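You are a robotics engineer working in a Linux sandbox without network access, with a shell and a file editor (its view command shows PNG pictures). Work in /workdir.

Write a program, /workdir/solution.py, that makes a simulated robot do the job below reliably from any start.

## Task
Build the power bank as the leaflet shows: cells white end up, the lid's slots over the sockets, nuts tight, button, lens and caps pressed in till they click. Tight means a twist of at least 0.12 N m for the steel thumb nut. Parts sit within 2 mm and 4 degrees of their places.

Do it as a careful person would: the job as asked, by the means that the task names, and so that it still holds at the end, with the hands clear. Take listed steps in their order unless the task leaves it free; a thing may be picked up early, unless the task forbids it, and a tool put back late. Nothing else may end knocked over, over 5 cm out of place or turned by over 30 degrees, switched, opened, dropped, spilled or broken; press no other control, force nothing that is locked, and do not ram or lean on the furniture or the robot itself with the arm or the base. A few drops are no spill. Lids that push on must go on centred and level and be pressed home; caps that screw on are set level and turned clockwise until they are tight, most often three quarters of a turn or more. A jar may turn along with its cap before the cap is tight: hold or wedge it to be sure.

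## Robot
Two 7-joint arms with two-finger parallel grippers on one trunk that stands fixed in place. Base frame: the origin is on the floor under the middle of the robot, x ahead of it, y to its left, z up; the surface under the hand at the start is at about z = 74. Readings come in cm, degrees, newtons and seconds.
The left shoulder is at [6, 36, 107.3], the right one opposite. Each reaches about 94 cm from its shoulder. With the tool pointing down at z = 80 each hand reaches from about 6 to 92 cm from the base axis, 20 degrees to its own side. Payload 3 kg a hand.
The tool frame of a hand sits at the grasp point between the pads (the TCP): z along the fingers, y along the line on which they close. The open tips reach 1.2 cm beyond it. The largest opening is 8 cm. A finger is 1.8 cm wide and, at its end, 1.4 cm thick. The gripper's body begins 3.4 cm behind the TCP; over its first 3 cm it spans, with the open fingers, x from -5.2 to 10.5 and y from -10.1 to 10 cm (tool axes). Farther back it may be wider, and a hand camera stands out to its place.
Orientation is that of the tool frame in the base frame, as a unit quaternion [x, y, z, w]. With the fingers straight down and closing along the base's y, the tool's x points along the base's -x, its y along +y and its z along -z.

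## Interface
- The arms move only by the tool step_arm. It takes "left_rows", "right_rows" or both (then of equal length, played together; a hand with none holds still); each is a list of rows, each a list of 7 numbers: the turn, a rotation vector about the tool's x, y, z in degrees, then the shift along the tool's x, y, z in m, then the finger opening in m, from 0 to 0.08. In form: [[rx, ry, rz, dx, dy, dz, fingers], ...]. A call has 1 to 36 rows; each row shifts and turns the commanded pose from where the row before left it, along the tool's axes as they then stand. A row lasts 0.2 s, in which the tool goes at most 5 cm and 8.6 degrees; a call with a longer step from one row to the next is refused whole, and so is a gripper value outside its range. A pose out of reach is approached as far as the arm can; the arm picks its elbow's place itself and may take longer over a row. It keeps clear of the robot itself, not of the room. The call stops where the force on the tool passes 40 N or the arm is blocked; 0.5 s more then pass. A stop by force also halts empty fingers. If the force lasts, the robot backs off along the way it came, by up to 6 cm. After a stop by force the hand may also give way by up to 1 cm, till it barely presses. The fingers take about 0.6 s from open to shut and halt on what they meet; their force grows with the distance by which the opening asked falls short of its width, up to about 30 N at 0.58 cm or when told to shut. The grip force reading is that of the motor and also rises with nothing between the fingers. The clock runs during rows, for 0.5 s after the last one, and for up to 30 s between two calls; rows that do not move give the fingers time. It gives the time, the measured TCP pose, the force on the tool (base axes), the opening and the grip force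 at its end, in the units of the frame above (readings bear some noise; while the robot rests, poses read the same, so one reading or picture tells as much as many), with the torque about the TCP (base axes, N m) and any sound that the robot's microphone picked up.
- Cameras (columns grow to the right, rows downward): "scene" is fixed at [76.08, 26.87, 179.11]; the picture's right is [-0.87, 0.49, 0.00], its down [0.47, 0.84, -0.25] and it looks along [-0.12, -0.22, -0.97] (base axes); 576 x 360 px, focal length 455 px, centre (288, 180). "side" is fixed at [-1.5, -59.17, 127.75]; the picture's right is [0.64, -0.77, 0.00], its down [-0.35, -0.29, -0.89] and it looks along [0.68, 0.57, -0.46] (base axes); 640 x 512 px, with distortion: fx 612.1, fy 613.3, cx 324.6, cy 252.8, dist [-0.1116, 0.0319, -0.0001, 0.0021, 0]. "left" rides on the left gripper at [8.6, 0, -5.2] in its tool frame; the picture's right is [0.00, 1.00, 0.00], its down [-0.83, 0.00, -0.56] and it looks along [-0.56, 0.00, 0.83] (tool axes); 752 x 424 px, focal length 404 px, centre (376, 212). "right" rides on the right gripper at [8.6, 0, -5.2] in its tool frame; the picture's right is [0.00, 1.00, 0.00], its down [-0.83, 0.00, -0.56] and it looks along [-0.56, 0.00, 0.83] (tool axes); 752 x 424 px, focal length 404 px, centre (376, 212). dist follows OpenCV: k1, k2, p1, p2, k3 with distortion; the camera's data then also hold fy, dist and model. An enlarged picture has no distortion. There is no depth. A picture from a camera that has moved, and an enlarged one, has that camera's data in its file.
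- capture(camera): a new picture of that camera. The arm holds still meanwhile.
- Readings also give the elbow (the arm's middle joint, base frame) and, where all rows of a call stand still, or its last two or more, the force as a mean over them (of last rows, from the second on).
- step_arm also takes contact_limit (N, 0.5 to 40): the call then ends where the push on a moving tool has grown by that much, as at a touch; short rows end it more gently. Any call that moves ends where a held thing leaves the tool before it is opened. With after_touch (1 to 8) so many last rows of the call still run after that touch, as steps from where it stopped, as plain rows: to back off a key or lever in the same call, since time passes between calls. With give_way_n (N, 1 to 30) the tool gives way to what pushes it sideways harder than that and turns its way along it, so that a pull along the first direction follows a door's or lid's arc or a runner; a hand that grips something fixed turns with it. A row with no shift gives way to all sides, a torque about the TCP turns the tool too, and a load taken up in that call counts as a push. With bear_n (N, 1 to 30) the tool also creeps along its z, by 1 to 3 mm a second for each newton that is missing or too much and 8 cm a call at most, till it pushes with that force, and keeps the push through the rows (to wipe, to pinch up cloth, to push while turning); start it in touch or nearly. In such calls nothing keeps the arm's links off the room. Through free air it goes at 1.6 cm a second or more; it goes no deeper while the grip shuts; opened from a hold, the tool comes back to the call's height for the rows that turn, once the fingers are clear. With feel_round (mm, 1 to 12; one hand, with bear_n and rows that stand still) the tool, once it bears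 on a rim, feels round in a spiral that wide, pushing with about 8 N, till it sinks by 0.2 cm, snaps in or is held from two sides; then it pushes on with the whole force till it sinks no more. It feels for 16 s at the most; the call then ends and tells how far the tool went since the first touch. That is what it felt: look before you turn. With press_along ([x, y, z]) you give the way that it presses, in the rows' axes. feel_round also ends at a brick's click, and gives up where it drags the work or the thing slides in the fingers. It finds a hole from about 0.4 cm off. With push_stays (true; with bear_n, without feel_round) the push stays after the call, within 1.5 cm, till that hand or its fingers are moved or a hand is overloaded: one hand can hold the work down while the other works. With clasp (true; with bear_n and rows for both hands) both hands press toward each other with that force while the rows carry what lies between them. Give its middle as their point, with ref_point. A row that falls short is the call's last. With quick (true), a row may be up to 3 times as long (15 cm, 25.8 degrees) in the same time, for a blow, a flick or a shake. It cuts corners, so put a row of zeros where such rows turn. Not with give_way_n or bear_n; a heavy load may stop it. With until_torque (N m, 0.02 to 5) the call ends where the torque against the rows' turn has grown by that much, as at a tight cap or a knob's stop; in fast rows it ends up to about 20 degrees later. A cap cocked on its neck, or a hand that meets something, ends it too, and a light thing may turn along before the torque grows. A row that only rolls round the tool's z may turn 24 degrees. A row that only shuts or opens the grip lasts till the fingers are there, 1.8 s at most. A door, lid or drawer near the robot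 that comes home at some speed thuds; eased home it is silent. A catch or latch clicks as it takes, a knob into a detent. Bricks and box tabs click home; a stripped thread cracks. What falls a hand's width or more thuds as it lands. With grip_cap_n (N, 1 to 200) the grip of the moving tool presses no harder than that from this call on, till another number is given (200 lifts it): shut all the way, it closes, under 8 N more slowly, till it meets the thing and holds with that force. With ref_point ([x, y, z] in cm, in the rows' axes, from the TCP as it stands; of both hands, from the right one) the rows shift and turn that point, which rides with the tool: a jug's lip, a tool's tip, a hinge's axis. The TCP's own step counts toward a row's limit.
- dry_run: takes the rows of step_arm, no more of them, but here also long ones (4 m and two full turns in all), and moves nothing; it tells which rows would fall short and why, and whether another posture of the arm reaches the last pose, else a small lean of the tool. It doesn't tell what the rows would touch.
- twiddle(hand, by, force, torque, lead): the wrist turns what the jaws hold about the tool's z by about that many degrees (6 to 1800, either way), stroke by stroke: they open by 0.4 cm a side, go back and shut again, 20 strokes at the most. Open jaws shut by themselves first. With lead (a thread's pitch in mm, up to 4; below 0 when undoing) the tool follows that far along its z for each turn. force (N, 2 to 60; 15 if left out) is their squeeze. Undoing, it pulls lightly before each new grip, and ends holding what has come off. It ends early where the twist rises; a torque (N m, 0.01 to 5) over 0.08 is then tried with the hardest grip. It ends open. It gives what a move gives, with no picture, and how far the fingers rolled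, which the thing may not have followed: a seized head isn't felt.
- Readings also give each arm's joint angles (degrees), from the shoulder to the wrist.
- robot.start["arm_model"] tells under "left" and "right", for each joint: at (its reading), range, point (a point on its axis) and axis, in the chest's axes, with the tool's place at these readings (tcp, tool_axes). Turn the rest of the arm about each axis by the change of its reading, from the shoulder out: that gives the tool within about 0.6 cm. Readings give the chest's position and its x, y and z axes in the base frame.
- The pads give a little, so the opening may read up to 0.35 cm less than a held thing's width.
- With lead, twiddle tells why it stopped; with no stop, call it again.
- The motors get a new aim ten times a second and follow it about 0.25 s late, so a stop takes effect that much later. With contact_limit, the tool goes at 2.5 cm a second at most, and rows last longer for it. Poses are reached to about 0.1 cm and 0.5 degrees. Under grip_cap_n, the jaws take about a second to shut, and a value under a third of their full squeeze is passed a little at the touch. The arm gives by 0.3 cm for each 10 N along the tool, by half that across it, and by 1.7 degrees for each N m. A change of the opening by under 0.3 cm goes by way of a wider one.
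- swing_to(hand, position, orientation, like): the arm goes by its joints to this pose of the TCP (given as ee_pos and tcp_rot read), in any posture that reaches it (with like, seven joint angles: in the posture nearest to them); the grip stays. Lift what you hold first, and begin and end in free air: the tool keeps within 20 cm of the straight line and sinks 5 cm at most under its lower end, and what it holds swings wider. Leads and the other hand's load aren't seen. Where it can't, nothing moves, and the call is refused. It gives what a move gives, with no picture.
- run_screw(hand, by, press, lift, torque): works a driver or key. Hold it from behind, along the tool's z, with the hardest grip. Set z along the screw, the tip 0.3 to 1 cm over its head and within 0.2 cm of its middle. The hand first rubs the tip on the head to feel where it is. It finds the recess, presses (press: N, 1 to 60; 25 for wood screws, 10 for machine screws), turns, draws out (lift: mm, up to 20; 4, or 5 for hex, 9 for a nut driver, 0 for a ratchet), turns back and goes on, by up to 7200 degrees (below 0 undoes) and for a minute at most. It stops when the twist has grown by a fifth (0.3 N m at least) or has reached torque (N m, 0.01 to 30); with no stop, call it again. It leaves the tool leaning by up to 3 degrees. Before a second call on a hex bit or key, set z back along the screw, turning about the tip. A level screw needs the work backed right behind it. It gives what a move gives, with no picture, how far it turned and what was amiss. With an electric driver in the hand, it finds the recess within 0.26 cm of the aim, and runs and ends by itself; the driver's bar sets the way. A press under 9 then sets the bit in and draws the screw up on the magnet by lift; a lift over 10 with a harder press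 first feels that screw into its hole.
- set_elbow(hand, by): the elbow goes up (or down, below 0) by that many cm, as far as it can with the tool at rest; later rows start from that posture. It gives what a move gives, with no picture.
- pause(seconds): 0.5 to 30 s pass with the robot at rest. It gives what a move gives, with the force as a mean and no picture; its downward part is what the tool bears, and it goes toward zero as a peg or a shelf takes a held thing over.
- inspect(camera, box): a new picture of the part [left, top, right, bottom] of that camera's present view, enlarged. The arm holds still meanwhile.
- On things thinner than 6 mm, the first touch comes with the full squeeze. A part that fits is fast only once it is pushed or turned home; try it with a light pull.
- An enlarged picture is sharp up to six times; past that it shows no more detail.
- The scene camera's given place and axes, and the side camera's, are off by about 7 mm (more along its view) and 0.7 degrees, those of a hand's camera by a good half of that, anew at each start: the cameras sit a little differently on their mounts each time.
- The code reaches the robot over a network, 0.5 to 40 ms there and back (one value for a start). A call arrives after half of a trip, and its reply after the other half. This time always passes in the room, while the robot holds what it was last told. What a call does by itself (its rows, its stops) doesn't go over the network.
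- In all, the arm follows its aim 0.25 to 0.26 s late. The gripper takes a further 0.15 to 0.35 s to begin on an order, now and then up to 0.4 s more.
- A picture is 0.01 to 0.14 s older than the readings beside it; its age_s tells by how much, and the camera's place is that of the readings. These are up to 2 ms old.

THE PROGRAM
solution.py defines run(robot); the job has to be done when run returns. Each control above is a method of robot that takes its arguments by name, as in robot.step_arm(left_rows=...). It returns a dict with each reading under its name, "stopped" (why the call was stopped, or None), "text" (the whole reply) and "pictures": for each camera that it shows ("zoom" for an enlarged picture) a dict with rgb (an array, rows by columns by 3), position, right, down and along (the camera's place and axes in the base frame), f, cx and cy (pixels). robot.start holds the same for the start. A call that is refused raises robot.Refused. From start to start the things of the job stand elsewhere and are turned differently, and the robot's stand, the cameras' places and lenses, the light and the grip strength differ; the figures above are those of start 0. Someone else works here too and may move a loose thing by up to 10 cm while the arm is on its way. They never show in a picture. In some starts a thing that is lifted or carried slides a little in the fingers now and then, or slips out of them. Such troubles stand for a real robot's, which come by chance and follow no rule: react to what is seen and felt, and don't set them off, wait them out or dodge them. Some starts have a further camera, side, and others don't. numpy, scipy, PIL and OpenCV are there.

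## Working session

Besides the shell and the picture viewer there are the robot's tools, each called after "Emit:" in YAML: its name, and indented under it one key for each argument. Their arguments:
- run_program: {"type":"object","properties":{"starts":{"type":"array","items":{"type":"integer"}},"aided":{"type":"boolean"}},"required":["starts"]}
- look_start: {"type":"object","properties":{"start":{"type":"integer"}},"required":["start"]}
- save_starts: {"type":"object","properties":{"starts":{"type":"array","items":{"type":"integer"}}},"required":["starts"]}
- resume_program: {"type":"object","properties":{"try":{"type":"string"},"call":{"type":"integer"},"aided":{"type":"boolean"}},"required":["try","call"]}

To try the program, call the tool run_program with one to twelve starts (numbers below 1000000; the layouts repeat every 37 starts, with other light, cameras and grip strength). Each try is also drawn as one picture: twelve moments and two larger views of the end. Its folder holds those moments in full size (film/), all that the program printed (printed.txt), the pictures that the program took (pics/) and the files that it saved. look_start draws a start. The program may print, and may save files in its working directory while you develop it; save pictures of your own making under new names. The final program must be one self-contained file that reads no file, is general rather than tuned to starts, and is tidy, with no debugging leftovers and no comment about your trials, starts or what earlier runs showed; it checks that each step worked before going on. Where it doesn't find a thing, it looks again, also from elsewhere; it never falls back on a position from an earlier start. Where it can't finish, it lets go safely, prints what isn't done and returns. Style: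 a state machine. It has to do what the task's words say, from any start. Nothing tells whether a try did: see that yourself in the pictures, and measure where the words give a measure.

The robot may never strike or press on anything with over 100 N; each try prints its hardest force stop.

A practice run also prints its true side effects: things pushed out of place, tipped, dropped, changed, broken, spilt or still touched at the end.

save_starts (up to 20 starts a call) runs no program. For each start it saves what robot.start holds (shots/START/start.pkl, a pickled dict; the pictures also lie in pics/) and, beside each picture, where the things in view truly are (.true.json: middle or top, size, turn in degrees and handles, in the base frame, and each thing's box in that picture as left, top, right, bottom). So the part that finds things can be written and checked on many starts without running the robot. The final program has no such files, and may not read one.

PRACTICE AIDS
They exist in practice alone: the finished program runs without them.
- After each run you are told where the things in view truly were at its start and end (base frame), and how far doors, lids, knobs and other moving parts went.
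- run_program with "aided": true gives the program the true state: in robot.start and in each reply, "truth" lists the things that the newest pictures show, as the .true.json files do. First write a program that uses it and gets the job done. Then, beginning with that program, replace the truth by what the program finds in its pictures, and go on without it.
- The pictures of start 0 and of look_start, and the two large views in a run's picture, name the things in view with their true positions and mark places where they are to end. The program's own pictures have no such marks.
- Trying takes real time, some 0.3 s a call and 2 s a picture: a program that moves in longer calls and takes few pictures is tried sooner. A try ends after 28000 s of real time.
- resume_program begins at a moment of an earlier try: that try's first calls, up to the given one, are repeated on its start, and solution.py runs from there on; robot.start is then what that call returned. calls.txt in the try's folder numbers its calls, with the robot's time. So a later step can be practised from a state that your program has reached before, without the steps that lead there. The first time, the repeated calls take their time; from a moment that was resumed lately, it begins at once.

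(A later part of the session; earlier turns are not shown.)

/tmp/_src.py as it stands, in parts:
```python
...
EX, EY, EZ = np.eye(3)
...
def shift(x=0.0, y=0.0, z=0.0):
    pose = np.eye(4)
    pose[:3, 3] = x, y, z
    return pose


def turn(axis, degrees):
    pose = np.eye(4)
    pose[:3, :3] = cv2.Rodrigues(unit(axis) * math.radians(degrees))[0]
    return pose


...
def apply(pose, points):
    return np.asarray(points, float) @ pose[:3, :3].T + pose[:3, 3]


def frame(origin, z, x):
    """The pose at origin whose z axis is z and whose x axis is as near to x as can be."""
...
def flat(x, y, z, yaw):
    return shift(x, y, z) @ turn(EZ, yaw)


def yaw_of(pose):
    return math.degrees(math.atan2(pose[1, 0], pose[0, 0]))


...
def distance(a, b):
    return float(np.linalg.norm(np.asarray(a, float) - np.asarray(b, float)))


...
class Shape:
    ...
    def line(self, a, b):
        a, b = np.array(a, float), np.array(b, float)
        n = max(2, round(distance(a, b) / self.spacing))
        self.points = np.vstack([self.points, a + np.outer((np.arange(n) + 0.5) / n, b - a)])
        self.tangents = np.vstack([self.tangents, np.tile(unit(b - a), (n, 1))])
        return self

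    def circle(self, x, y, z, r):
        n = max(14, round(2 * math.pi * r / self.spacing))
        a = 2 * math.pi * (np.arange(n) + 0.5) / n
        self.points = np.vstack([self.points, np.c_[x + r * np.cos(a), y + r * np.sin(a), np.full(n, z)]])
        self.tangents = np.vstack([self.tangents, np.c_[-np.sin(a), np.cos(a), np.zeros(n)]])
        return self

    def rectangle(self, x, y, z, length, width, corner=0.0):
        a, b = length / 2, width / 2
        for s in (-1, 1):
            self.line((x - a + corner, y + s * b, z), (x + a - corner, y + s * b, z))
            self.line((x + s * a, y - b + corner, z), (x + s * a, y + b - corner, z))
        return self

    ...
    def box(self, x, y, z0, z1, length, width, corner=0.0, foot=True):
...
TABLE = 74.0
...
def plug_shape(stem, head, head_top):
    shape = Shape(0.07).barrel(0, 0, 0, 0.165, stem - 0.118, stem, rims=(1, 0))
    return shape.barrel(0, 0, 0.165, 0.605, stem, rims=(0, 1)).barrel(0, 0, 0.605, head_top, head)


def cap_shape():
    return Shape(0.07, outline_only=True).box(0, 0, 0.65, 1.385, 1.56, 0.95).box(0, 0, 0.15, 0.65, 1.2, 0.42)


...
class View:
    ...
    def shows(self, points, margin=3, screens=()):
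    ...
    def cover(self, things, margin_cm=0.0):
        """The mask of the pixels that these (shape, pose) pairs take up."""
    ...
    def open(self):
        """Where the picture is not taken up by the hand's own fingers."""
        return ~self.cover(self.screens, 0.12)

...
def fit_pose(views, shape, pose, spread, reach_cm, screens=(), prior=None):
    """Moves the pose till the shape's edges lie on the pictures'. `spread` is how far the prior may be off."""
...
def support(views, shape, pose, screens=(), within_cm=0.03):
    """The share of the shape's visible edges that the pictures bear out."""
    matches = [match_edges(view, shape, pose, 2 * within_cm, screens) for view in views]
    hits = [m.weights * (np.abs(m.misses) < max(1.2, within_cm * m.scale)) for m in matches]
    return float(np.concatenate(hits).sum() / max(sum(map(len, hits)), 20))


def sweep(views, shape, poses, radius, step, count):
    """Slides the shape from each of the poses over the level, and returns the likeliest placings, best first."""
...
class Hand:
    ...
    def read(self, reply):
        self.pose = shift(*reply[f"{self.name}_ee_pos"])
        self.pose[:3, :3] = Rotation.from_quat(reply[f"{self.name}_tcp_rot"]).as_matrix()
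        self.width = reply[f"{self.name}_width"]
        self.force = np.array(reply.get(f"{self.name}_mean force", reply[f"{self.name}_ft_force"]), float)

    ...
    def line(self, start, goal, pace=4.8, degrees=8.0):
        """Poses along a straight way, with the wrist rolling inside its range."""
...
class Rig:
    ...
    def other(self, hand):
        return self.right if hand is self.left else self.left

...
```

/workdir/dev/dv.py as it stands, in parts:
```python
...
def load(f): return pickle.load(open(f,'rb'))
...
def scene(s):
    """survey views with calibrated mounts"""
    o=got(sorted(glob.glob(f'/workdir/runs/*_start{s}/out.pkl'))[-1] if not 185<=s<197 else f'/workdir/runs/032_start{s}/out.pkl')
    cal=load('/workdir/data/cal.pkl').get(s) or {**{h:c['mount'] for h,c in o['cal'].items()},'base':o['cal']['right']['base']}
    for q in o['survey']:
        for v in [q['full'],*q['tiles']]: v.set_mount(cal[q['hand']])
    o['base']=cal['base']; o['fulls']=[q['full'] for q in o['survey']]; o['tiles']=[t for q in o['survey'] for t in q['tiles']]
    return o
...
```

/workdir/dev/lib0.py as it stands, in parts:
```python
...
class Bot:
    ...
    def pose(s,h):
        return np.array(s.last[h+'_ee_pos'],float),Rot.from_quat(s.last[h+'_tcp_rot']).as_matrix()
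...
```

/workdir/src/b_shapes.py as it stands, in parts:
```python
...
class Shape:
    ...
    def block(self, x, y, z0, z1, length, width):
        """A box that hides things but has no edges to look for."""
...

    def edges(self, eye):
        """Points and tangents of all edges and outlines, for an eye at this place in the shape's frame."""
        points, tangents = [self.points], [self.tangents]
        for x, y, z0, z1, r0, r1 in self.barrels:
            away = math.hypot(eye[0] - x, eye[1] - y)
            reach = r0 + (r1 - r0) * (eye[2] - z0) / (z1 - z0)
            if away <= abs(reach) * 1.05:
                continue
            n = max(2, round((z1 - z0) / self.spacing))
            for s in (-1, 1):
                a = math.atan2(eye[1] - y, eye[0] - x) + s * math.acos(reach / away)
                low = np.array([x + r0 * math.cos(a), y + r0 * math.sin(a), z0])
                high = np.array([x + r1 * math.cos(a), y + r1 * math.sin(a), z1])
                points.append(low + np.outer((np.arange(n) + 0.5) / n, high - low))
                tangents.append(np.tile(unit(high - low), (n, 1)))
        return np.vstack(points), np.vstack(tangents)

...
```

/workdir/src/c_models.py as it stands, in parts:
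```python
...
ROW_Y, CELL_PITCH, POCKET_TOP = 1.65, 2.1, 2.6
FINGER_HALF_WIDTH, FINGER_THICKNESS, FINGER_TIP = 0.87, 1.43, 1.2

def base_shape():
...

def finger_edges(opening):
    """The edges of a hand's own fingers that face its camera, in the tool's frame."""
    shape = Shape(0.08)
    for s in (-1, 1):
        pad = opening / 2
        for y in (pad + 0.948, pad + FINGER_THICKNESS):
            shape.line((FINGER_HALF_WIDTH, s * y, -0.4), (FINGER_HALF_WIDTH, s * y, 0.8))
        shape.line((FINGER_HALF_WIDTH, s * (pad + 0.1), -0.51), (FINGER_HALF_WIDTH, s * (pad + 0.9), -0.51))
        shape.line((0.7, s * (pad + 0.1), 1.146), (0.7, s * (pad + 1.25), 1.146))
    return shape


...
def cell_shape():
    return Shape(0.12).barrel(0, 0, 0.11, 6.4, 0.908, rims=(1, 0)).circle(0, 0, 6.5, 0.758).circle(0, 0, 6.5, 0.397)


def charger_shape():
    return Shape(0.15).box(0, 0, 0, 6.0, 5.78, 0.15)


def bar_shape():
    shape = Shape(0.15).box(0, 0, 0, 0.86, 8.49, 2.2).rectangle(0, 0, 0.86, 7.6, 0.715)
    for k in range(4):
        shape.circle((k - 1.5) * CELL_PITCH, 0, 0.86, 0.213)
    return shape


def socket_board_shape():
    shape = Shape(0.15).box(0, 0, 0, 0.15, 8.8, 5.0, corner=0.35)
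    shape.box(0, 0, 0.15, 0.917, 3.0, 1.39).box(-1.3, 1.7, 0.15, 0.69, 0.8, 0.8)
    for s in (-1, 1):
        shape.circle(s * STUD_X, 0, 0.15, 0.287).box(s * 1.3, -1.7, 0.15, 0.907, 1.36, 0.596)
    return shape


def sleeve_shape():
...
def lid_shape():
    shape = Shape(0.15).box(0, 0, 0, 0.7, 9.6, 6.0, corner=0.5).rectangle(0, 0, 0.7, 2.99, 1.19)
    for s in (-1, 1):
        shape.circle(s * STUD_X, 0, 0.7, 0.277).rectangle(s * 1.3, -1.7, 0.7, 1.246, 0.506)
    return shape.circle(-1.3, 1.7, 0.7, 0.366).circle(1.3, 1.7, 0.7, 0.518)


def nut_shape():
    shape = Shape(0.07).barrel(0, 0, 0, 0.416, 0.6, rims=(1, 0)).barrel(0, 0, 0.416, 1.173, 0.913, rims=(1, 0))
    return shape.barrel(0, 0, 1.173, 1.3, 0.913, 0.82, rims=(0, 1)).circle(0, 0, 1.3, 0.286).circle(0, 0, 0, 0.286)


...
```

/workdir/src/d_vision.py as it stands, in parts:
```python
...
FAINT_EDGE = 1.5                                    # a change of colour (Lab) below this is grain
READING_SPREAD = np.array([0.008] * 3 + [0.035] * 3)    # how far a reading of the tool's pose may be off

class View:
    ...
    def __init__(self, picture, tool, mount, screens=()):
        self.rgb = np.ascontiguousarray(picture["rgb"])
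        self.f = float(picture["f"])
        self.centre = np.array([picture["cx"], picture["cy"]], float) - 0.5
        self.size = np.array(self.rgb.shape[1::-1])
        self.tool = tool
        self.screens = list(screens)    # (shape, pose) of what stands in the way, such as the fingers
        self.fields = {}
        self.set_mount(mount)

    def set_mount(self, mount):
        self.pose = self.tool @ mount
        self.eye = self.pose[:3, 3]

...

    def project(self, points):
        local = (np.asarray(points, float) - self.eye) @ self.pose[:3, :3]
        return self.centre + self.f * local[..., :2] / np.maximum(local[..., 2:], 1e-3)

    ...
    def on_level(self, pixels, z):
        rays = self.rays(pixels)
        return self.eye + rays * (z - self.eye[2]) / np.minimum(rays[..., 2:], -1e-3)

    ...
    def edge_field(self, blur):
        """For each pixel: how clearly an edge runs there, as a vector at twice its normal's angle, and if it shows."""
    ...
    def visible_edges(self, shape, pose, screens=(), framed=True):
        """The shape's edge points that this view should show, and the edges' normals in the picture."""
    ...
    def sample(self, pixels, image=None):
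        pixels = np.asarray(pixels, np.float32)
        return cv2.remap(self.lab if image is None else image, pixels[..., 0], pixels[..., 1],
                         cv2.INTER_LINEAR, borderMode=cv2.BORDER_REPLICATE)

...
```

View /workdir/v/a.png

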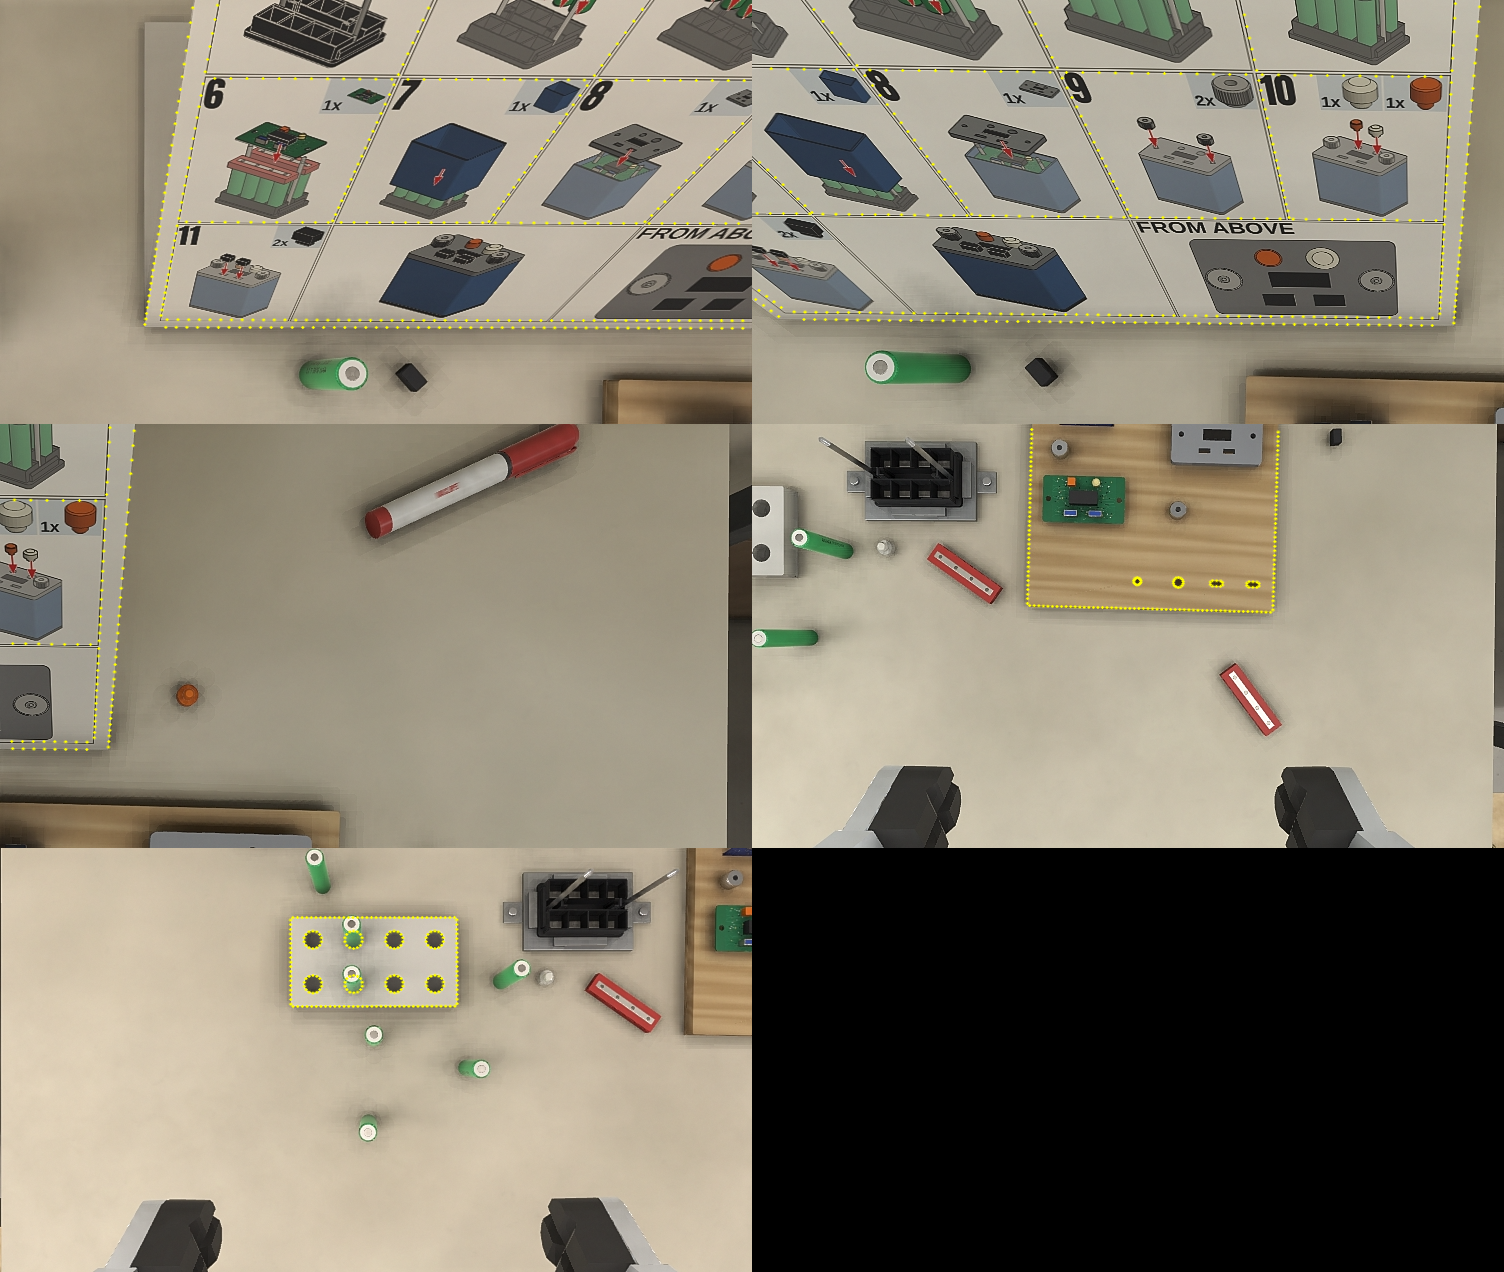

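```bash
cd /workdir; python3 - <<'E'
s=open('src/c_models.py').read()
new='''def tray_shape():
    shape = Shape(0.6).box(0, 0, 0, 1.38, 27, 23, foot=False)
    shape.circle(-1.5, -8.5, 1.38, 0.39).circle(3, -8.5, 1.38, 0.55)
    return shape.rectangle(7.2, -8.5, 1.38, 1.33, 0.58).rectangle(11.2, -8.5, 1.38, 1.33, 0.58)


def rack_shape():
    shape = Shape(0.45).box(0, 0, 0, 2.0, 18, 9.6, foot=False)
    for x, y in RACK_HOLES:
        shape.circle(x, y, 2.0, 0.95)
    return shape


def leaflet_shape():
    """The leaflet's board with its printed frames, y running up the page from its foot."""
    shape = Shape(0.8).box(0, 14.85, -0.3, 0, 42, 29.7, foot=False)
    for y in (0.85, 9.6, 18.25):
        shape.line((-20.15, y, 0), (20.15, y, 0))
    for k in range(6):
        shape.line(((k - 2.5) * 8.07, 9.6, 0), ((k - 2.5) * 8.07, 26.8, 0))
    return shape


def finger_edges('''
s=s.replace('def finger_edges(',new,1)
s=s.replace('FINGER_HALF_WIDTH, FINGER_THICKNESS, FINGER_TIP =','RACK_HOLES = [(x, y) for x in (-6.6, -2.2, 2.2, 6.6) for y in (-2.4, 2.4)]\nFINGER_HALF_WIDTH, FINGER_THICKNESS, FINGER_TIP =')
open('src/c_models.py','w').write(s)
E
cat > /tmp/t.py <<'E'
exec(open('/workdir/dev/dv.py').read())
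def showing(views,shape,pose,share=.05): return [v for v in views if v.shows(apply(pose,shape.points)).mean()>share]
ims=[]; fx={}
for s in range(185,197):
    o=scene(s); t=time.time(); items=[(base_shape(),o['base'])]; msg=[s]
    for shape,rest,mid,rad,yaws,step in((leaflet_shape(),shift(0,0,.2)@turn(EX,60),(88,0),(14,30),np.arange(-120,-59,2.5),.5),(tray_shape(),np.eye(4),(66,-10),(25,45),np.arange(-130,-49,2.5),.5),(rack_shape(),np.eye(4),(62,-5),(30,50),np.arange(-180,0,6),.5)):
        res=[]
        for p in sweep(o['fulls'],shape,[flat(*mid,74,y)@rest for y in yaws],rad,step,4):
            use=showing(o['tiles'],shape,p)
            q=fit_pose(use,shape,p,[1,1,1,.01,.01,3] if rest[2,2]<1 else [1,1,.02,.02,.02,3],.6,items); res.append((support(use,shape,q,items,.08),q))
        sup,q=max(res,key=lambda r:r[0]); items.append((shape,q)); msg+=[q[:3,3].round(1),round(yaw_of(q),1),[round(r[0],2) for r in res]]
    print(*msg,round(time.time()-t,1)); fx[s]=[q for _,q in items]
E
python3 /tmp/t.py
```

```text
185 [86.5  1.2 74.3] -88.2 [0.74, 0.56, 0.37, 0.3] [ 67.5 -19.5  74. ] -90.0 [1.0, 1.0, 1.0, 0.32] [53.1 15.9 74. ] -99.9 [0.91, 0.92, 0.6, 0.54] 7.9
186 [81.3 -9.4 74.2] -90.2 [0.89, 0.52, 0.48, 0.68] [ 66.3 -31.   74. ] -91.2 [0.94, 0.94, 0.35, 0.21] [63. 18. 74.] -90.0 [0.89, 0.61, 0.89, 0.88] 8.1
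187 [85.  -8.5 74.3] -94.3 [0.77, 0.6, 0.6, 0.6] [ 67.5 -34.5  74. ] -90.0 [0.95, 0.95, 0.95, 0.26] [63. 13. 74.] -90.0 [0.89, 0.88, 0.54, 0.89] 7.6
188 [86.6 -4.9 74.4] -89.5 [0.64, 0.85, 0.54, 0.47] [ 67.5 -29.5  74. ] -90.0 [0.98, 0.98, 0.98, 0.32] [52.  14.3 74. ] -109.5 [0.93, 0.93, 0.62, 0.38] 7.4
189 [84.4  0.7 74.4] -89.3 [0.78, 0.75, 0.59, 0.29] [ 67.5 -19.5  74. ] -90.0 [0.99, 0.99, 0.99, 0.29] [67.7 25.7 74. ] -98.1 [0.87, 0.87, 0.51, 0.2] 7.2
190 [95.9 -5.6 72.1] -94.3 [0.95, 0.97, 0.55, 0.33] [ 77.5 -34.6  74. ] -90.0 [0.95, 0.95, 0.95, 0.23] [73.   9.7 74. ] -88.2 [0.85, 0.85, 0.59, 0.35] 7.5
191 [86.2  9.2 74.4] -90.0 [0.86, 0.5, 0.5, 0.63] [ 67.5 -19.5  74. ] -89.9 [0.94, 0.94, 0.94, 0.28] [63. 28. 74.] -90.1 [0.91, 0.5, 0.91, 0.91] 7.2
192 [84.6 -0.1 74.4] -93.5 [0.59, 0.51, 0.62, 0.3] [ 67.5 -19.5  74. ] -90.0 [0.99, 0.99, 0.99, 0.37] [63.  29.6 74. ] -84.8 [0.87, 0.43, 0.87, 0.2] 6.8
193 [86.4 -9.1 74.3] -90.0 [0.75, 0.46, 0.31, 0.64] [ 67.5 -29.4  74. ] -89.9 [0.91, 0.91, 0.91, 0.34] [62.6 15.2 74. ] -92.7 [0.81, 0.81, 0.29, 0.5] 7.2
194 [85.3  7.5 74.3] -92.1 [0.8, 0.41, 0.56, 0.35] [ 67.5 -24.5  74. ] -90.0 [0.95, 0.95, 0.95, 0.18] [63. 23. 74.] -90.0 [0.93, 0.55, 0.93, 0.93] 7.3
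195 [82.5 -1.6 74.3] -84.9 [0.87, 0.53, 0.43, 0.23] [ 67.5 -19.5  74. ] -90.0 [0.96, 0.96, 0.96, 0.32] [63. 28. 74.] -90.1 [0.86, 0.46, 0.87, 0.86] 7.6
196 [83.9 -3.5 74.2] -82.5 [0.85, 0.55, 0.53, 0.62] [ 67.4 -24.5  74. ] -90.0 [0.83, 0.83, 0.83, 0.81] [58.2 18.9 74. ] -57.8 [0.83, 0.83, 0.62, 0.62] 7.5
```

```bash
cd /workdir; python3 - <<'E'
s=open('src/b_shapes.py').read()
s=s.replace('''    def edges(self, eye):''','''    def moved(self, pose):
        """The same shape, which must have no barrels, in another frame."""
        self.points, self.skin = apply(pose, self.points), apply(pose, self.skin)
        self.tangents = self.tangents @ pose[:3, :3].T
        self.corners = [apply(pose, corners) for corners in self.corners]
        self.solids = [(normals @ pose[:3, :3].T, offsets + normals @ pose[:3, :3].T @ pose[:3, 3])
                       for normals, offsets in self.solids]
        return self

    def edges(self, eye):''')
open('src/b_shapes.py','w').write(s)
s=open('src/c_models.py').read()
a=s.index('def leaflet_shape'); b=s.index('def finger_edges')
s=s[:a]+'''def leaflet_shape():
    """The leaflet's leaning board with its printed frames; the origin is the middle of its foot."""
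    shape = Shape(0.8).box(0, 14.85, -0.3, 0, 42, 29.7, foot=False)
    for y in (0.85, 9.6, 18.25):
        shape.line((-20.15, y, 0), (20.15, y, 0))
    for k in range(6):
        shape.line(((k - 2.5) * 8.07, 9.6 if k in (2, 4) else 0.85, 0), ((k - 2.5) * 8.07, 26.8, 0))
    return shape.moved(shift(0, 0, 0.25) @ turn(EX, 60)).block(0, 9.7, 0, 0.2, 42, 19.4)


'''+s[b:]
open('src/c_models.py','w').write(s)
E
cat > /tmp/t.py <<'E'
exec(open('/workdir/dev/dv.py').read())
def showing(views,shape,pose,share=.05): return [v for v in views if v.shows(apply(pose,shape.points)).mean()>share]
fx={}; stats={}
SH={'cell':(cell_shape(),.45),'bar':(bar_shape(),.15),'sleeve':(sleeve_shape(),0),'lid':(lid_shape(),.3),'socket':(socket_board_shape(),.3),'charging':(charger_shape(),.1),'nut':(nut_shape(),.1)}
for s in range(185,197):
    o=scene(s); t=time.time(); items=[(base_shape(),o['base'])]; msg=[s]
    for shape,mid,rad,yaws,step in((leaflet_shape(),(88,0),(14,30),np.arange(-120,-59,2.5),.5),(tray_shape(),(66,-10),(25,45),np.arange(-130,-49,2.5),.5),(rack_shape(),(62,-5),(30,50),np.arange(-180,0,6),.5)):
        res=[]
        for p in sweep(o['fulls'],shape,[flat(*mid,74,y) for y in yaws],rad,step,5):
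            use=showing(o['tiles'],shape,p)
            q=fit_pose(use,shape,p,[1,1,.02,.02,.02,3],.6,items); res.append((support(use,shape,q,items,.08),q))
        sup,q=max(res,key=lambda r:r[0]); items.append((shape,q))
        if len(items)==2: msg+=[q[:3,3].round(1),round(yaw_of(q),1),[round(r[0],2) for r in res]]
    fx[s]=[q for _,q in items]
    meds=[]
    for v in o['tiles']:
        bare=v.open&~v.cover(items,.5)
        lin=(v.rgb/255.).astype(np.float32); med=np.median(lin[bare],axis=0); meds.append(med)
        lab=cv2.cvtColor(np.clip(lin*np.float32(np.array([.70,.68,.62])/med),0,1),cv2.COLOR_RGB2Lab)
        for th in o['truth']:
            k=[k for k in SH if k in th['name']][0]
            if th['tilt']>5: continue
            P=flat(*th['centre'][:2],th['foot_top_z'][0],th['yaw'])
            m=cv2.erode((v.cover([(SH[k][0],P)])&v.open).astype(np.uint8),np.ones((5,5)))>0
            if m.sum()>150: stats.setdefault(k,[]).append(np.median(lab[m],axis=0))
        m=v.cover(items[2:3])&v.open
        if m.sum()>20000: stats.setdefault('tray',[]).append(np.median(lab[m],axis=0))
    print(*msg,np.percentile(meds,[0,50,100],axis=0).round(2).tolist())
pickle.dump(fx,open('data/fx.pkl','wb'))
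for k,v in stats.items(): print(k,len(v),np.percentile(v,[5,25,50,75,95],axis=0).T.round(0).tolist())
print(cv2.cvtColor(np.float32([[[.70,.68,.62]]]),cv2.COLOR_RGB2Lab))
E
python3 /tmp/t.py
```

```text
185 [86.5  0.9 74. ] -88.5 [0.86, 0.86, 0.36, 0.28, 0.51] [[0.65, 0.62, 0.57], [0.72, 0.71, 0.66], [0.84, 0.81, 0.76]]
186 [81.4 -9.5 74. ] -90.3 [0.82, 0.82, 0.61, 0.63, 0.34] [[0.6, 0.57, 0.5], [0.72, 0.69, 0.61], [0.84, 0.78, 0.69]]
187 [85.  -8.3 74. ] -94.0 [0.87, 0.87, 0.42, 0.7, 0.51] [[0.57, 0.58, 0.53], [0.69, 0.69, 0.63], [0.79, 0.78, 0.71]]
188 [86.7 -4.8 74. ] -89.3 [0.87, 0.87, 0.64, 0.57, 0.36] [[0.47, 0.43, 0.36], [0.61, 0.56, 0.47], [0.68, 0.64, 0.54]]
189 [84.5  1.  74. ] -89.0 [0.89, 0.89, 0.54, 0.31, 0.56] [[0.59, 0.58, 0.54], [0.65, 0.65, 0.6], [0.74, 0.74, 0.69]]
190 [95.1 -5.6 74. ] -93.8 [0.84, 0.8, 0.48, 0.49, 0.61] [[0.55, 0.56, 0.52], [0.67, 0.68, 0.63], [0.75, 0.76, 0.71]]
191 [86.3  9.3 74. ] -90.0 [0.83, 0.9, 0.89, 0.58, 0.24] [[0.53, 0.5, 0.45], [0.68, 0.65, 0.59], [0.81, 0.77, 0.72]]
192 [84.7  1.6 74. ] -93.9 [0.82, 0.82, 0.53, 0.32, 0.28] [[0.52, 0.49, 0.43], [0.64, 0.6, 0.54], [0.75, 0.73, 0.65]]
193 [86.4 -9.1 74. ] -89.9 [0.68, 0.68, 0.68, 0.47, 0.27] [[0.54, 0.52, 0.45], [0.65, 0.62, 0.54], [0.75, 0.71, 0.63]]
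194 [85.3  7.6 74. ] -92.0 [0.79, 0.79, 0.39, 0.5, 0.21] [[0.49, 0.44, 0.36], [0.64, 0.57, 0.48], [0.71, 0.64, 0.55]]
195 [82.5 -1.6 74. ] -84.9 [0.84, 0.84, 0.53, 0.54, 0.31] [[0.56, 0.53, 0.46], [0.65, 0.63, 0.57], [0.78, 0.78, 0.72]]
196 [83.9 -3.5 74. ] -82.5 [0.81, 0.81, 0.81, 0.51, 0.26] [[0.57, 0.54, 0.46], [0.68, 0.62, 0.52], [0.79, 0.71, 0.61]]
cell 311 [[38.0, 45.0, 51.0, 62.0, 82.0], [-30.0, -25.0, -17.0, -10.0, -1.0], [3.0, 6.0, 11.0, 16.0, 19.0]]
sleeve 63 [[20.0, 25.0, 28.0, 33.0, 42.0], [-1.0, -0.0, 0.0, 1.0, 1.0], [-19.0, -17.0, -14.0, -8.0, -3.0]]
nut 74 [[48.0, 54.0, 62.0, 89.0, 100.0], [-1.0, -0.0, -0.0, 0.0, 1.0], [-3.0, -0.0, 0.0, 1.0, 2.0]]
socket 59 [[34.0, 35.0, 36.0, 38.0, 41.0], [-24.0, -23.0, -22.0, -19.0, -17.0], [8.0, 9.0, 10.0, 11.0, 11.0]]
lid 77 [[55.0, 56.0, 58.0, 60.0, 63.0], [-1.0, -0.0, -0.0, 0.0, 1.0], [-6.0, -5.0, -4.0, -3.0, -3.0]]
tray 87 [[51.0, 55.0, 57.0, 59.0, 61.0], [3.0, 3.0, 4.0, 4.0, 4.0], [16.0, 21.0, 22.0, 22.0, 23.0]]
bar 73 [[38.0, 40.0, 41.0, 43.0, 47.0], [33.0, 36.0, 39.0, 41.0, 44.0], [18.0, 20.0, 21.0, 23.0, 26.0]]
charging 52 [[18.0, 28.0, 31.0, 35.0, 44.0], [5.0, 7.0, 8.0, 10.0, 13.0], [-37.0, -29.0, -23.0, -20.0, -11.0]]
[[[70.862 -0.938  8.562]]]
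```

```bash
cd /workdir; python3 - <<'E'
s=open('src/d_vision.py').read()
s=s.replace('''        self.fields = {}
        self.set_mount(mount)
''','''        self.fields = {}
        self.gain = np.ones(3, np.float32)
        self.set_mount(mount)
''')
s=s.replace('''    def project(self, points):''','''    def balance(self, furniture):
        """Takes the colour cast out of `colours`, by the bare table."""
        bare = self.open & ~self.cover(furniture, 0.5)
        if bare.mean() > 0.03:
            self.gain = np.float32(TABLE_COLOUR / np.maximum(np.median(self.rgb[bare], axis=0), 20))
        self.__dict__.pop("colours", None)

    @cached_property
    def colours(self):
        rgb = cv2.GaussianBlur(self.rgb.astype(np.float32), (0, 0), 0.7) * self.gain / 255
        return cv2.cvtColor(np.minimum(rgb, 1), cv2.COLOR_RGB2Lab)

    def project(self, points):''',1)
s=s.replace('''READING_SPREAD =''','''TABLE_COLOUR = np.array([178, 173, 158])
READING_SPREAD =''',1)
open('src/d_vision.py','w').write(s)
E
cat > src/f_kinds.py <<'E'
# ----------------------------------------------------------------------------------------------
# The kinds of part: how each looks and how it can lie
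# ----------------------------------------------------------------------------------------------

UPRIGHT, INVERTED, ON_SIDE, ON_END = np.eye(4), turn(EX, 180), turn(EX, 90), turn(EY, 90)


@dataclass(eq=False)
class Kind:
    name: str
    shape: Shape
    count: int
    colour: tuple           # Lab
    colour_spread: tuple
    rests: list             # (a way to lie, the turn in degrees after which it looks the same or 0 for any)

    @cached_property
    def middle(self):
        return (self.shape.skin.min(0) + self.shape.skin.max(0)) / 2

    @cached_property
    def size(self):
        return float(np.ptp(self.shape.skin, axis=0).max())

    def resting(self, rest, x, y, level, yaw=0.0):
        """The pose in which it lies that way on a level, with its middle over x and y."""
        pose = rest @ shift(*-self.middle)
        return flat(x, y, level - apply(pose, self.shape.skin)[:, 2].min(), yaw) @ pose

    def likeness(self, colours):
        return np.exp(-0.5 * (((colours - np.float32(self.colour)) / np.float32(self.colour_spread)) ** 2).sum(-1))


ROUND_RESTS = [(UPRIGHT, 0), (INVERTED, 0), (ON_SIDE, 360)]
CELL = Kind("cell", cell_shape(), 8, (50, -30, 18), (25, 10, 10), [(UPRIGHT, 0), (ON_SIDE, 360)])
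CHARGER = Kind("charging board", charger_shape(), 1, (31, 10, -29), (18, 7, 10), [(UPRIGHT, 180), (ON_SIDE, 180)])
BAR = Kind("contact bar", bar_shape(), 2, (41, 42, 23), (18, 10, 9), [(UPRIGHT, 180), (INVERTED, 180)])
SOCKET_BOARD = Kind("socket board", socket_board_shape(), 1, (36, -24, 11), (12, 7, 7), [(UPRIGHT, 360), (INVERTED, 360)])
SLEEVE = Kind("sleeve", sleeve_shape(), 1, (30, 0, -19), (18, 6, 8), [(UPRIGHT, 180), (ON_SIDE, 180)])
LID = Kind("lid", lid_shape(), 1, (58, 0, -4), (12, 4, 4), [(UPRIGHT, 360), (INVERTED, 360)])
NUT = Kind("nut", nut_shape(), 2, (72, 0, 0), (30, 5, 5), ROUND_RESTS)
BUTTON = Kind("button", plug_shape(0.347, 0.647, 1.315), 1, (45, 33, 42), (20, 10, 12), ROUND_RESTS)
LENS = Kind("lens", plug_shape(0.498, 0.8, 1.3), 1, (75, -1, 7), (22, 5, 5), ROUND_RESTS)
CAP = Kind("cap", cap_shape(), 2, (16, 0, 0), (12, 7, 7),
           [(UPRIGHT, 180), (INVERTED, 180), (ON_SIDE, 360), (ON_END, 360)])
KINDS = [CELL, CHARGER, BAR, SOCKET_BOARD, SLEEVE, LID, NUT, BUTTON, LENS, CAP]


@dataclass(eq=False)
class Part:
    kind: Kind
    pose: np.ndarray
    score: float = 0.0

    @property
    def body(self):
        return self.kind.shape, self.pose

    @property
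    def middle(self):
        return apply(self.pose, self.kind.middle)

    @property
    def skin(self):
        return apply(self.pose, self.kind.shape.skin)


E
cat > src/g_finding.py <<'E'
# ----------------------------------------------------------------------------------------------
# Finding things in pictures
# ----------------------------------------------------------------------------------------------

BASE, TRAY, RACK, LEAFLET = base_shape(), tray_shape(), rack_shape(), leaflet_shape()
STANDING = [1, 1, 0.02, 0.05, 0.05, 5]       # the spread of a pose that is free only on its level


def showing(views, shape, pose, screens=(), most=6):
    """The views that show most of a shape."""
    points = apply(pose, shape.points[::3])
    shares = [view.shows(points, screens=screens).mean() for view in views]
    return [views[k] for k in np.argsort(shares)[::-1][:most] if shares[k] > max(0.05, 0.3 * max(shares))]


def find_furniture(wide_views, views, shape, yaws, screens=()):
    """The pose of a large thing that stands on the table, or None."""
    found = [(0.35, None)]
    for guess in sweep(wide_views, shape, [flat(68, -5, TABLE, yaw) for yaw in yaws], (35, 52), 0.5, 5):
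        if near := showing(views, shape, guess):
            pose = fit_pose(near, shape, guess, STANDING, 0.6, screens)
            found.append((support(near, shape, pose, screens, 0.1), pose))
    return max(found, key=lambda pair: pair[0])[1]


def top_of(things, points):
    """The height of the highest of the things over each point, or the table's."""
    tops = np.full(len(points), TABLE)
    for shape, pose in things:
        for normals, offsets in shape.solids:
            normals = normals @ pose[:3, :3].T
            room = offsets + normals @ pose[:3, 3] - points[:, :2] @ normals[:, :2].T
            heights = room / np.where(np.abs(normals[:, 2]) < 1e-6, 1e-6, normals[:, 2])
            up = normals[:, 2] > -1e-6
            top = heights[:, up].min(1)
            tops = np.where(top >= heights[:, ~up].max(1), np.maximum(tops, top), tops)
    return tops


def colour_match(views, part, screens=()):
    """How much of what the pictures show at a part's place has the part's colour."""
    points = part.middle + 0.8 * (part.skin[::1 + len(part.skin) // 150] - part.middle)
    seen = [view.sample(view.project(points[view.shows(points, screens=screens)])[None], view.colours)[0]
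            for view in views if view.shows(points, screens=screens).any()]
    return float(part.kind.likeness(np.vstack(seen)).mean()) if seen else 0.0


def fit_near(views, kind, point, radius, levels, screens, step):
    """The way in which a part of this kind lies near a point, as far as the views bear it out."""
    turn_step = float(np.clip(math.degrees(4 * step / kind.size), 7.5, 20))
    fits = []
    for rest, period in kind.rests:
        yaws = np.linspace(0, period, max(1, round(period / turn_step)), endpoint=False)
        poses = [kind.resting(rest, *point[:2], level, yaw) for level in levels for yaw in yaws]
        for guess in sweep(views, kind.shape, poses, radius, step, 2):
            spread = np.abs(np.r_[guess[:3, :3].T @ [0, 0, 1], guess[:3, :3].T @ [0, 0, 1]])
            spread = np.where(spread > 0.7, [0.02] * 3 + [10] * 3, [0.5] * 3 + [0.1] * 3)
            pose = fit_pose(views, kind.shape, guess, spread, 1.3 * step, screens)
            fits.append(Part(kind, pose, support(views, kind.shape, pose, screens, 0.04)))
    return max(fits, key=lambda part: part.score)


def seeds(views, kind, things, furniture, count):
    """Points where the pictures have something unexplained of this kind's colour, the likeliest first."""
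    peaks = []
    for view in views:
        scale = view.f / (view.eye[2] - TABLE)
        likeness = kind.likeness(view.colours) * view.open * ~view.cover(things, 0.12)
        if kind.size < 2:
            edges = np.linalg.norm(view.edge_field(1)[..., :2], axis=2)
            for shape, pose in furniture:
                points = view.project(apply(pose, view.visible_edges(shape, pose)[0]))
                for pixel in np.round(points).astype(int).tolist():
                    cv2.circle(edges, pixel, round(0.62 * shape.spacing * scale), 0, -1)
            likeness = likeness * cv2.GaussianBlur(edges * ~view.cover(things, 0.2), (0, 0), 0.25 * scale)
        likeness = cv2.GaussianBlur(np.float32(likeness), (0, 0), min(0.3 * kind.size, 0.6) * scale)
        rows, columns = np.nonzero((likeness == cv2.dilate(likeness, np.ones((15, 15)))) & (likeness > 0.02))
        for pixel, worth in zip(np.c_[columns, rows], likeness[rows, columns]):
            point = view.on_level(pixel, TABLE + kind.middle[2])
            peaks.append((worth, view.on_level(pixel, top_of(furniture, point[None])[0] + kind.middle[2])))
    chosen = []
    for _, point in sorted(peaks, key=lambda peak: -peak[0]):
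        if all(distance(point[:2], other[:2]) > min(0.6 * kind.size, 2.0) for other in chosen):
            chosen.append(point)
    return chosen[:count]
E
cat > /tmp/t.py <<'E'
exec(open('/workdir/dev/dv.py').read())
fx=load('data/fx.pkl')
ims=[]
for s in map(int,sys.argv[1:]):
    o=scene(s); t=time.time(); vs=o['tiles']
    furn=list(zip((BASE,LEAFLET,TRAY,RACK),fx[s]))
    for v in vs: v.balance(furn)
    parts=[]
    for group in([SOCKET_BOARD,SLEEVE,CHARGER,LID],[CELL,BAR],[NUT,BUTTON,LENS,CAP]):
        things=furn[:2]+[p.body for p in parts]; screens=furn+[p.body for p in parts]; c=[]
        for kind in group:
            for pt in seeds(vs,kind,things,furn[2:],kind.count+(2 if kind.size>2 and kind.count<3 else 5)):
                use=showing(vs,kind.shape,kind.resting(UPRIGHT,*pt[:2],pt[2]-kind.middle[2]),furn[:2],4)
                if not use: continue
                ring=pt+np.array([[0,0,0],[1,0,0],[-1,0,0],[0,1,0],[0,-1,0]])*.7
                lv=set(top_of(furn[2:],ring).round(2))
                if kind is CELL and 76 in lv: lv={74.4,74}
                if kind in(LID,SOCKET_BOARD) and 75.38 in lv: lv={76.16}
                if kind is CHARGER and 75.38 in lv: lv={74.4}
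                p=fit_near(use,kind,pt,.45*kind.size+.2,lv,screens,.1 if kind.size<2 else .25)
                p.col=colour_match(use,p,screens); c.append(p)
        c.sort(key=lambda p:-p.score*min(1,p.col/.25))
        for p in c:
            ok=sum(q.kind is p.kind for q in parts)<p.kind.count and all(distance(p.middle[:2],q.middle[:2])>1.2 for q in parts)
            if ok: parts.append(p)
            if p.kind.size<2 and p.score>.4 or ok and(p.score<.7 or p.kind.size<2): print('  ','*' if ok else ' ',p.kind.name,p.middle.round(1),round(p.pose[2,2]),round(p.score,2),round(p.col,2))
    errs=[min(distance(th['centre'][:2],p.middle[:2]) for p in parts if p.kind.name in th['name']) for th in o['truth']]
    print(s,'errs',np.round(errs,1),round(time.time()-t))
E
python3 /tmp/t.py 185 186
```

```text
   * charging board [98.7 49.6 77. ] 1 0.3 0.54
   * cell [69.9 34.7 77.2] 1 0.56 0.72
   * cell [50.1 13.9 79.2] 1 0.64 0.12
   * cap [ 45.3 -18.8  74.6] 1 0.98 0.96
   * cap [56.1 -2.  74.6] 1 0.9 0.95
   * button [ 54.2 -14.   74.7] -1 0.77 0.67
   * lens [62.7 18.7 74.6] 1 0.76 0.26
     lens [62.7 18.7 74.6] 1 0.76 0.26
     lens [50.3 -8.5 74.6] 1 0.73 0.71
     lens [62.8 18.7 74.7] 1 0.71 0.27
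     lens [ 39.2 -23.1  74.7] 1 0.7 0.5
     nut [62.8 18.7 74.7] 1 0.7 0.7
   * nut [ 39.2 -23.   74.6] 1 0.66 0.71
     cap [94.2 57.  74.5] 0 0.58 0.5
   * nut [50.4 -8.1 74.7] 1 0.54 0.58
     cap [ 42.5 -60.6  74.6] -1 0.53 0.98
     cap [ 40.9 -66.   74.8] 0 0.51 0.99
     lens [ 98.1 -41.1  74.8] 0 0.51 0.39
     nut [ 39.7 -60.2  74.9] 0 0.47 0.75
     nut [ 98.8 -44.3  74.9] 0 0.43 0.9
     button [100.8 -48.8  74.6] 0 0.62 0.13
     button [ 98.9 -46.2  74.7] -1 0.47 0.1
     cap [ 75.5 -12.1  76. ] 1 0.5 0.08
     button [ 95.5 -37.   74.7] 1 0.54 0.06
     cap [ 75.5 -13.5  76. ] 1 0.55 0.05
185 errs [ 0.1  0.1  0.3  0.1  0.   0.1  0.1  0.1 65.6  0.1  0.1  0.   0.1  0.  29.6  0.1] 31
   * lid [ 73.1 -37.7  75.7] -1 0.66 0.82
   * charging board [100.9  41.2  77. ] 1 0.44 0.34
   * contact bar [ 99.4 -55.2  74.4] -1 0.52 0.25
   * cell [60.5 20.2 79.1] 1 0.48 0.43
   * cap [ 73.9 -51.2  74.6] 1 0.99 0.94
   * cap [78.2 -5.  74.6] 1 0.97 0.92
   * button [ 84.6 -35.3  74.7] 1 0.83 0.75
   * nut [ 71.8 -20.9  76. ] 1 0.73 0.66
     cap [ 41.8 -70.6  74.8] 0 0.72 0.97
   * nut [ 65.3 -33.5  76. ] 1 0.66 0.59
   * lens [61.4 -1.2 74.7] -1 0.63 0.69
     nut [61.6 -1.  74.6] 1 0.49 0.55
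     nut [ 96.5 -50.   74.9] 0 0.42 0.95
     nut [ 47.2 -40.6  74.9] 0 0.42 0.41
     nut [ 42.8 -42.9  74.9] 0 0.43 0.19
     nut [ 44.9 -41.3  74.9] 0 0.42 0.17
     cap [ 74.5 -24.4  75.8] 0 0.46 0.14
     cap [ 74.7 -23.7  76.1] 0 0.45 0.12
     button [ 46.9 -40.   74.6] 0 0.55 0.1
     button [ 41.9 -43.8  74.6] 0 0.56 0.09
     button [ 95.6 -47.1  74.7] 1 0.63 0.07
     button [ 42.  -44.6  74.6] 0 0.7 0.05
     button [ 47.5 -40.5  74.6] 0 0.63 0.05
     cap [67.4 22.3 74.6] 1 0.75 0.0
186 errs [ 0.   0.1  0.   0.   0.   0.   0.   0.  69.8  0.1 34.9  0.1  0.1  0.1  0.   0. ] 26
```

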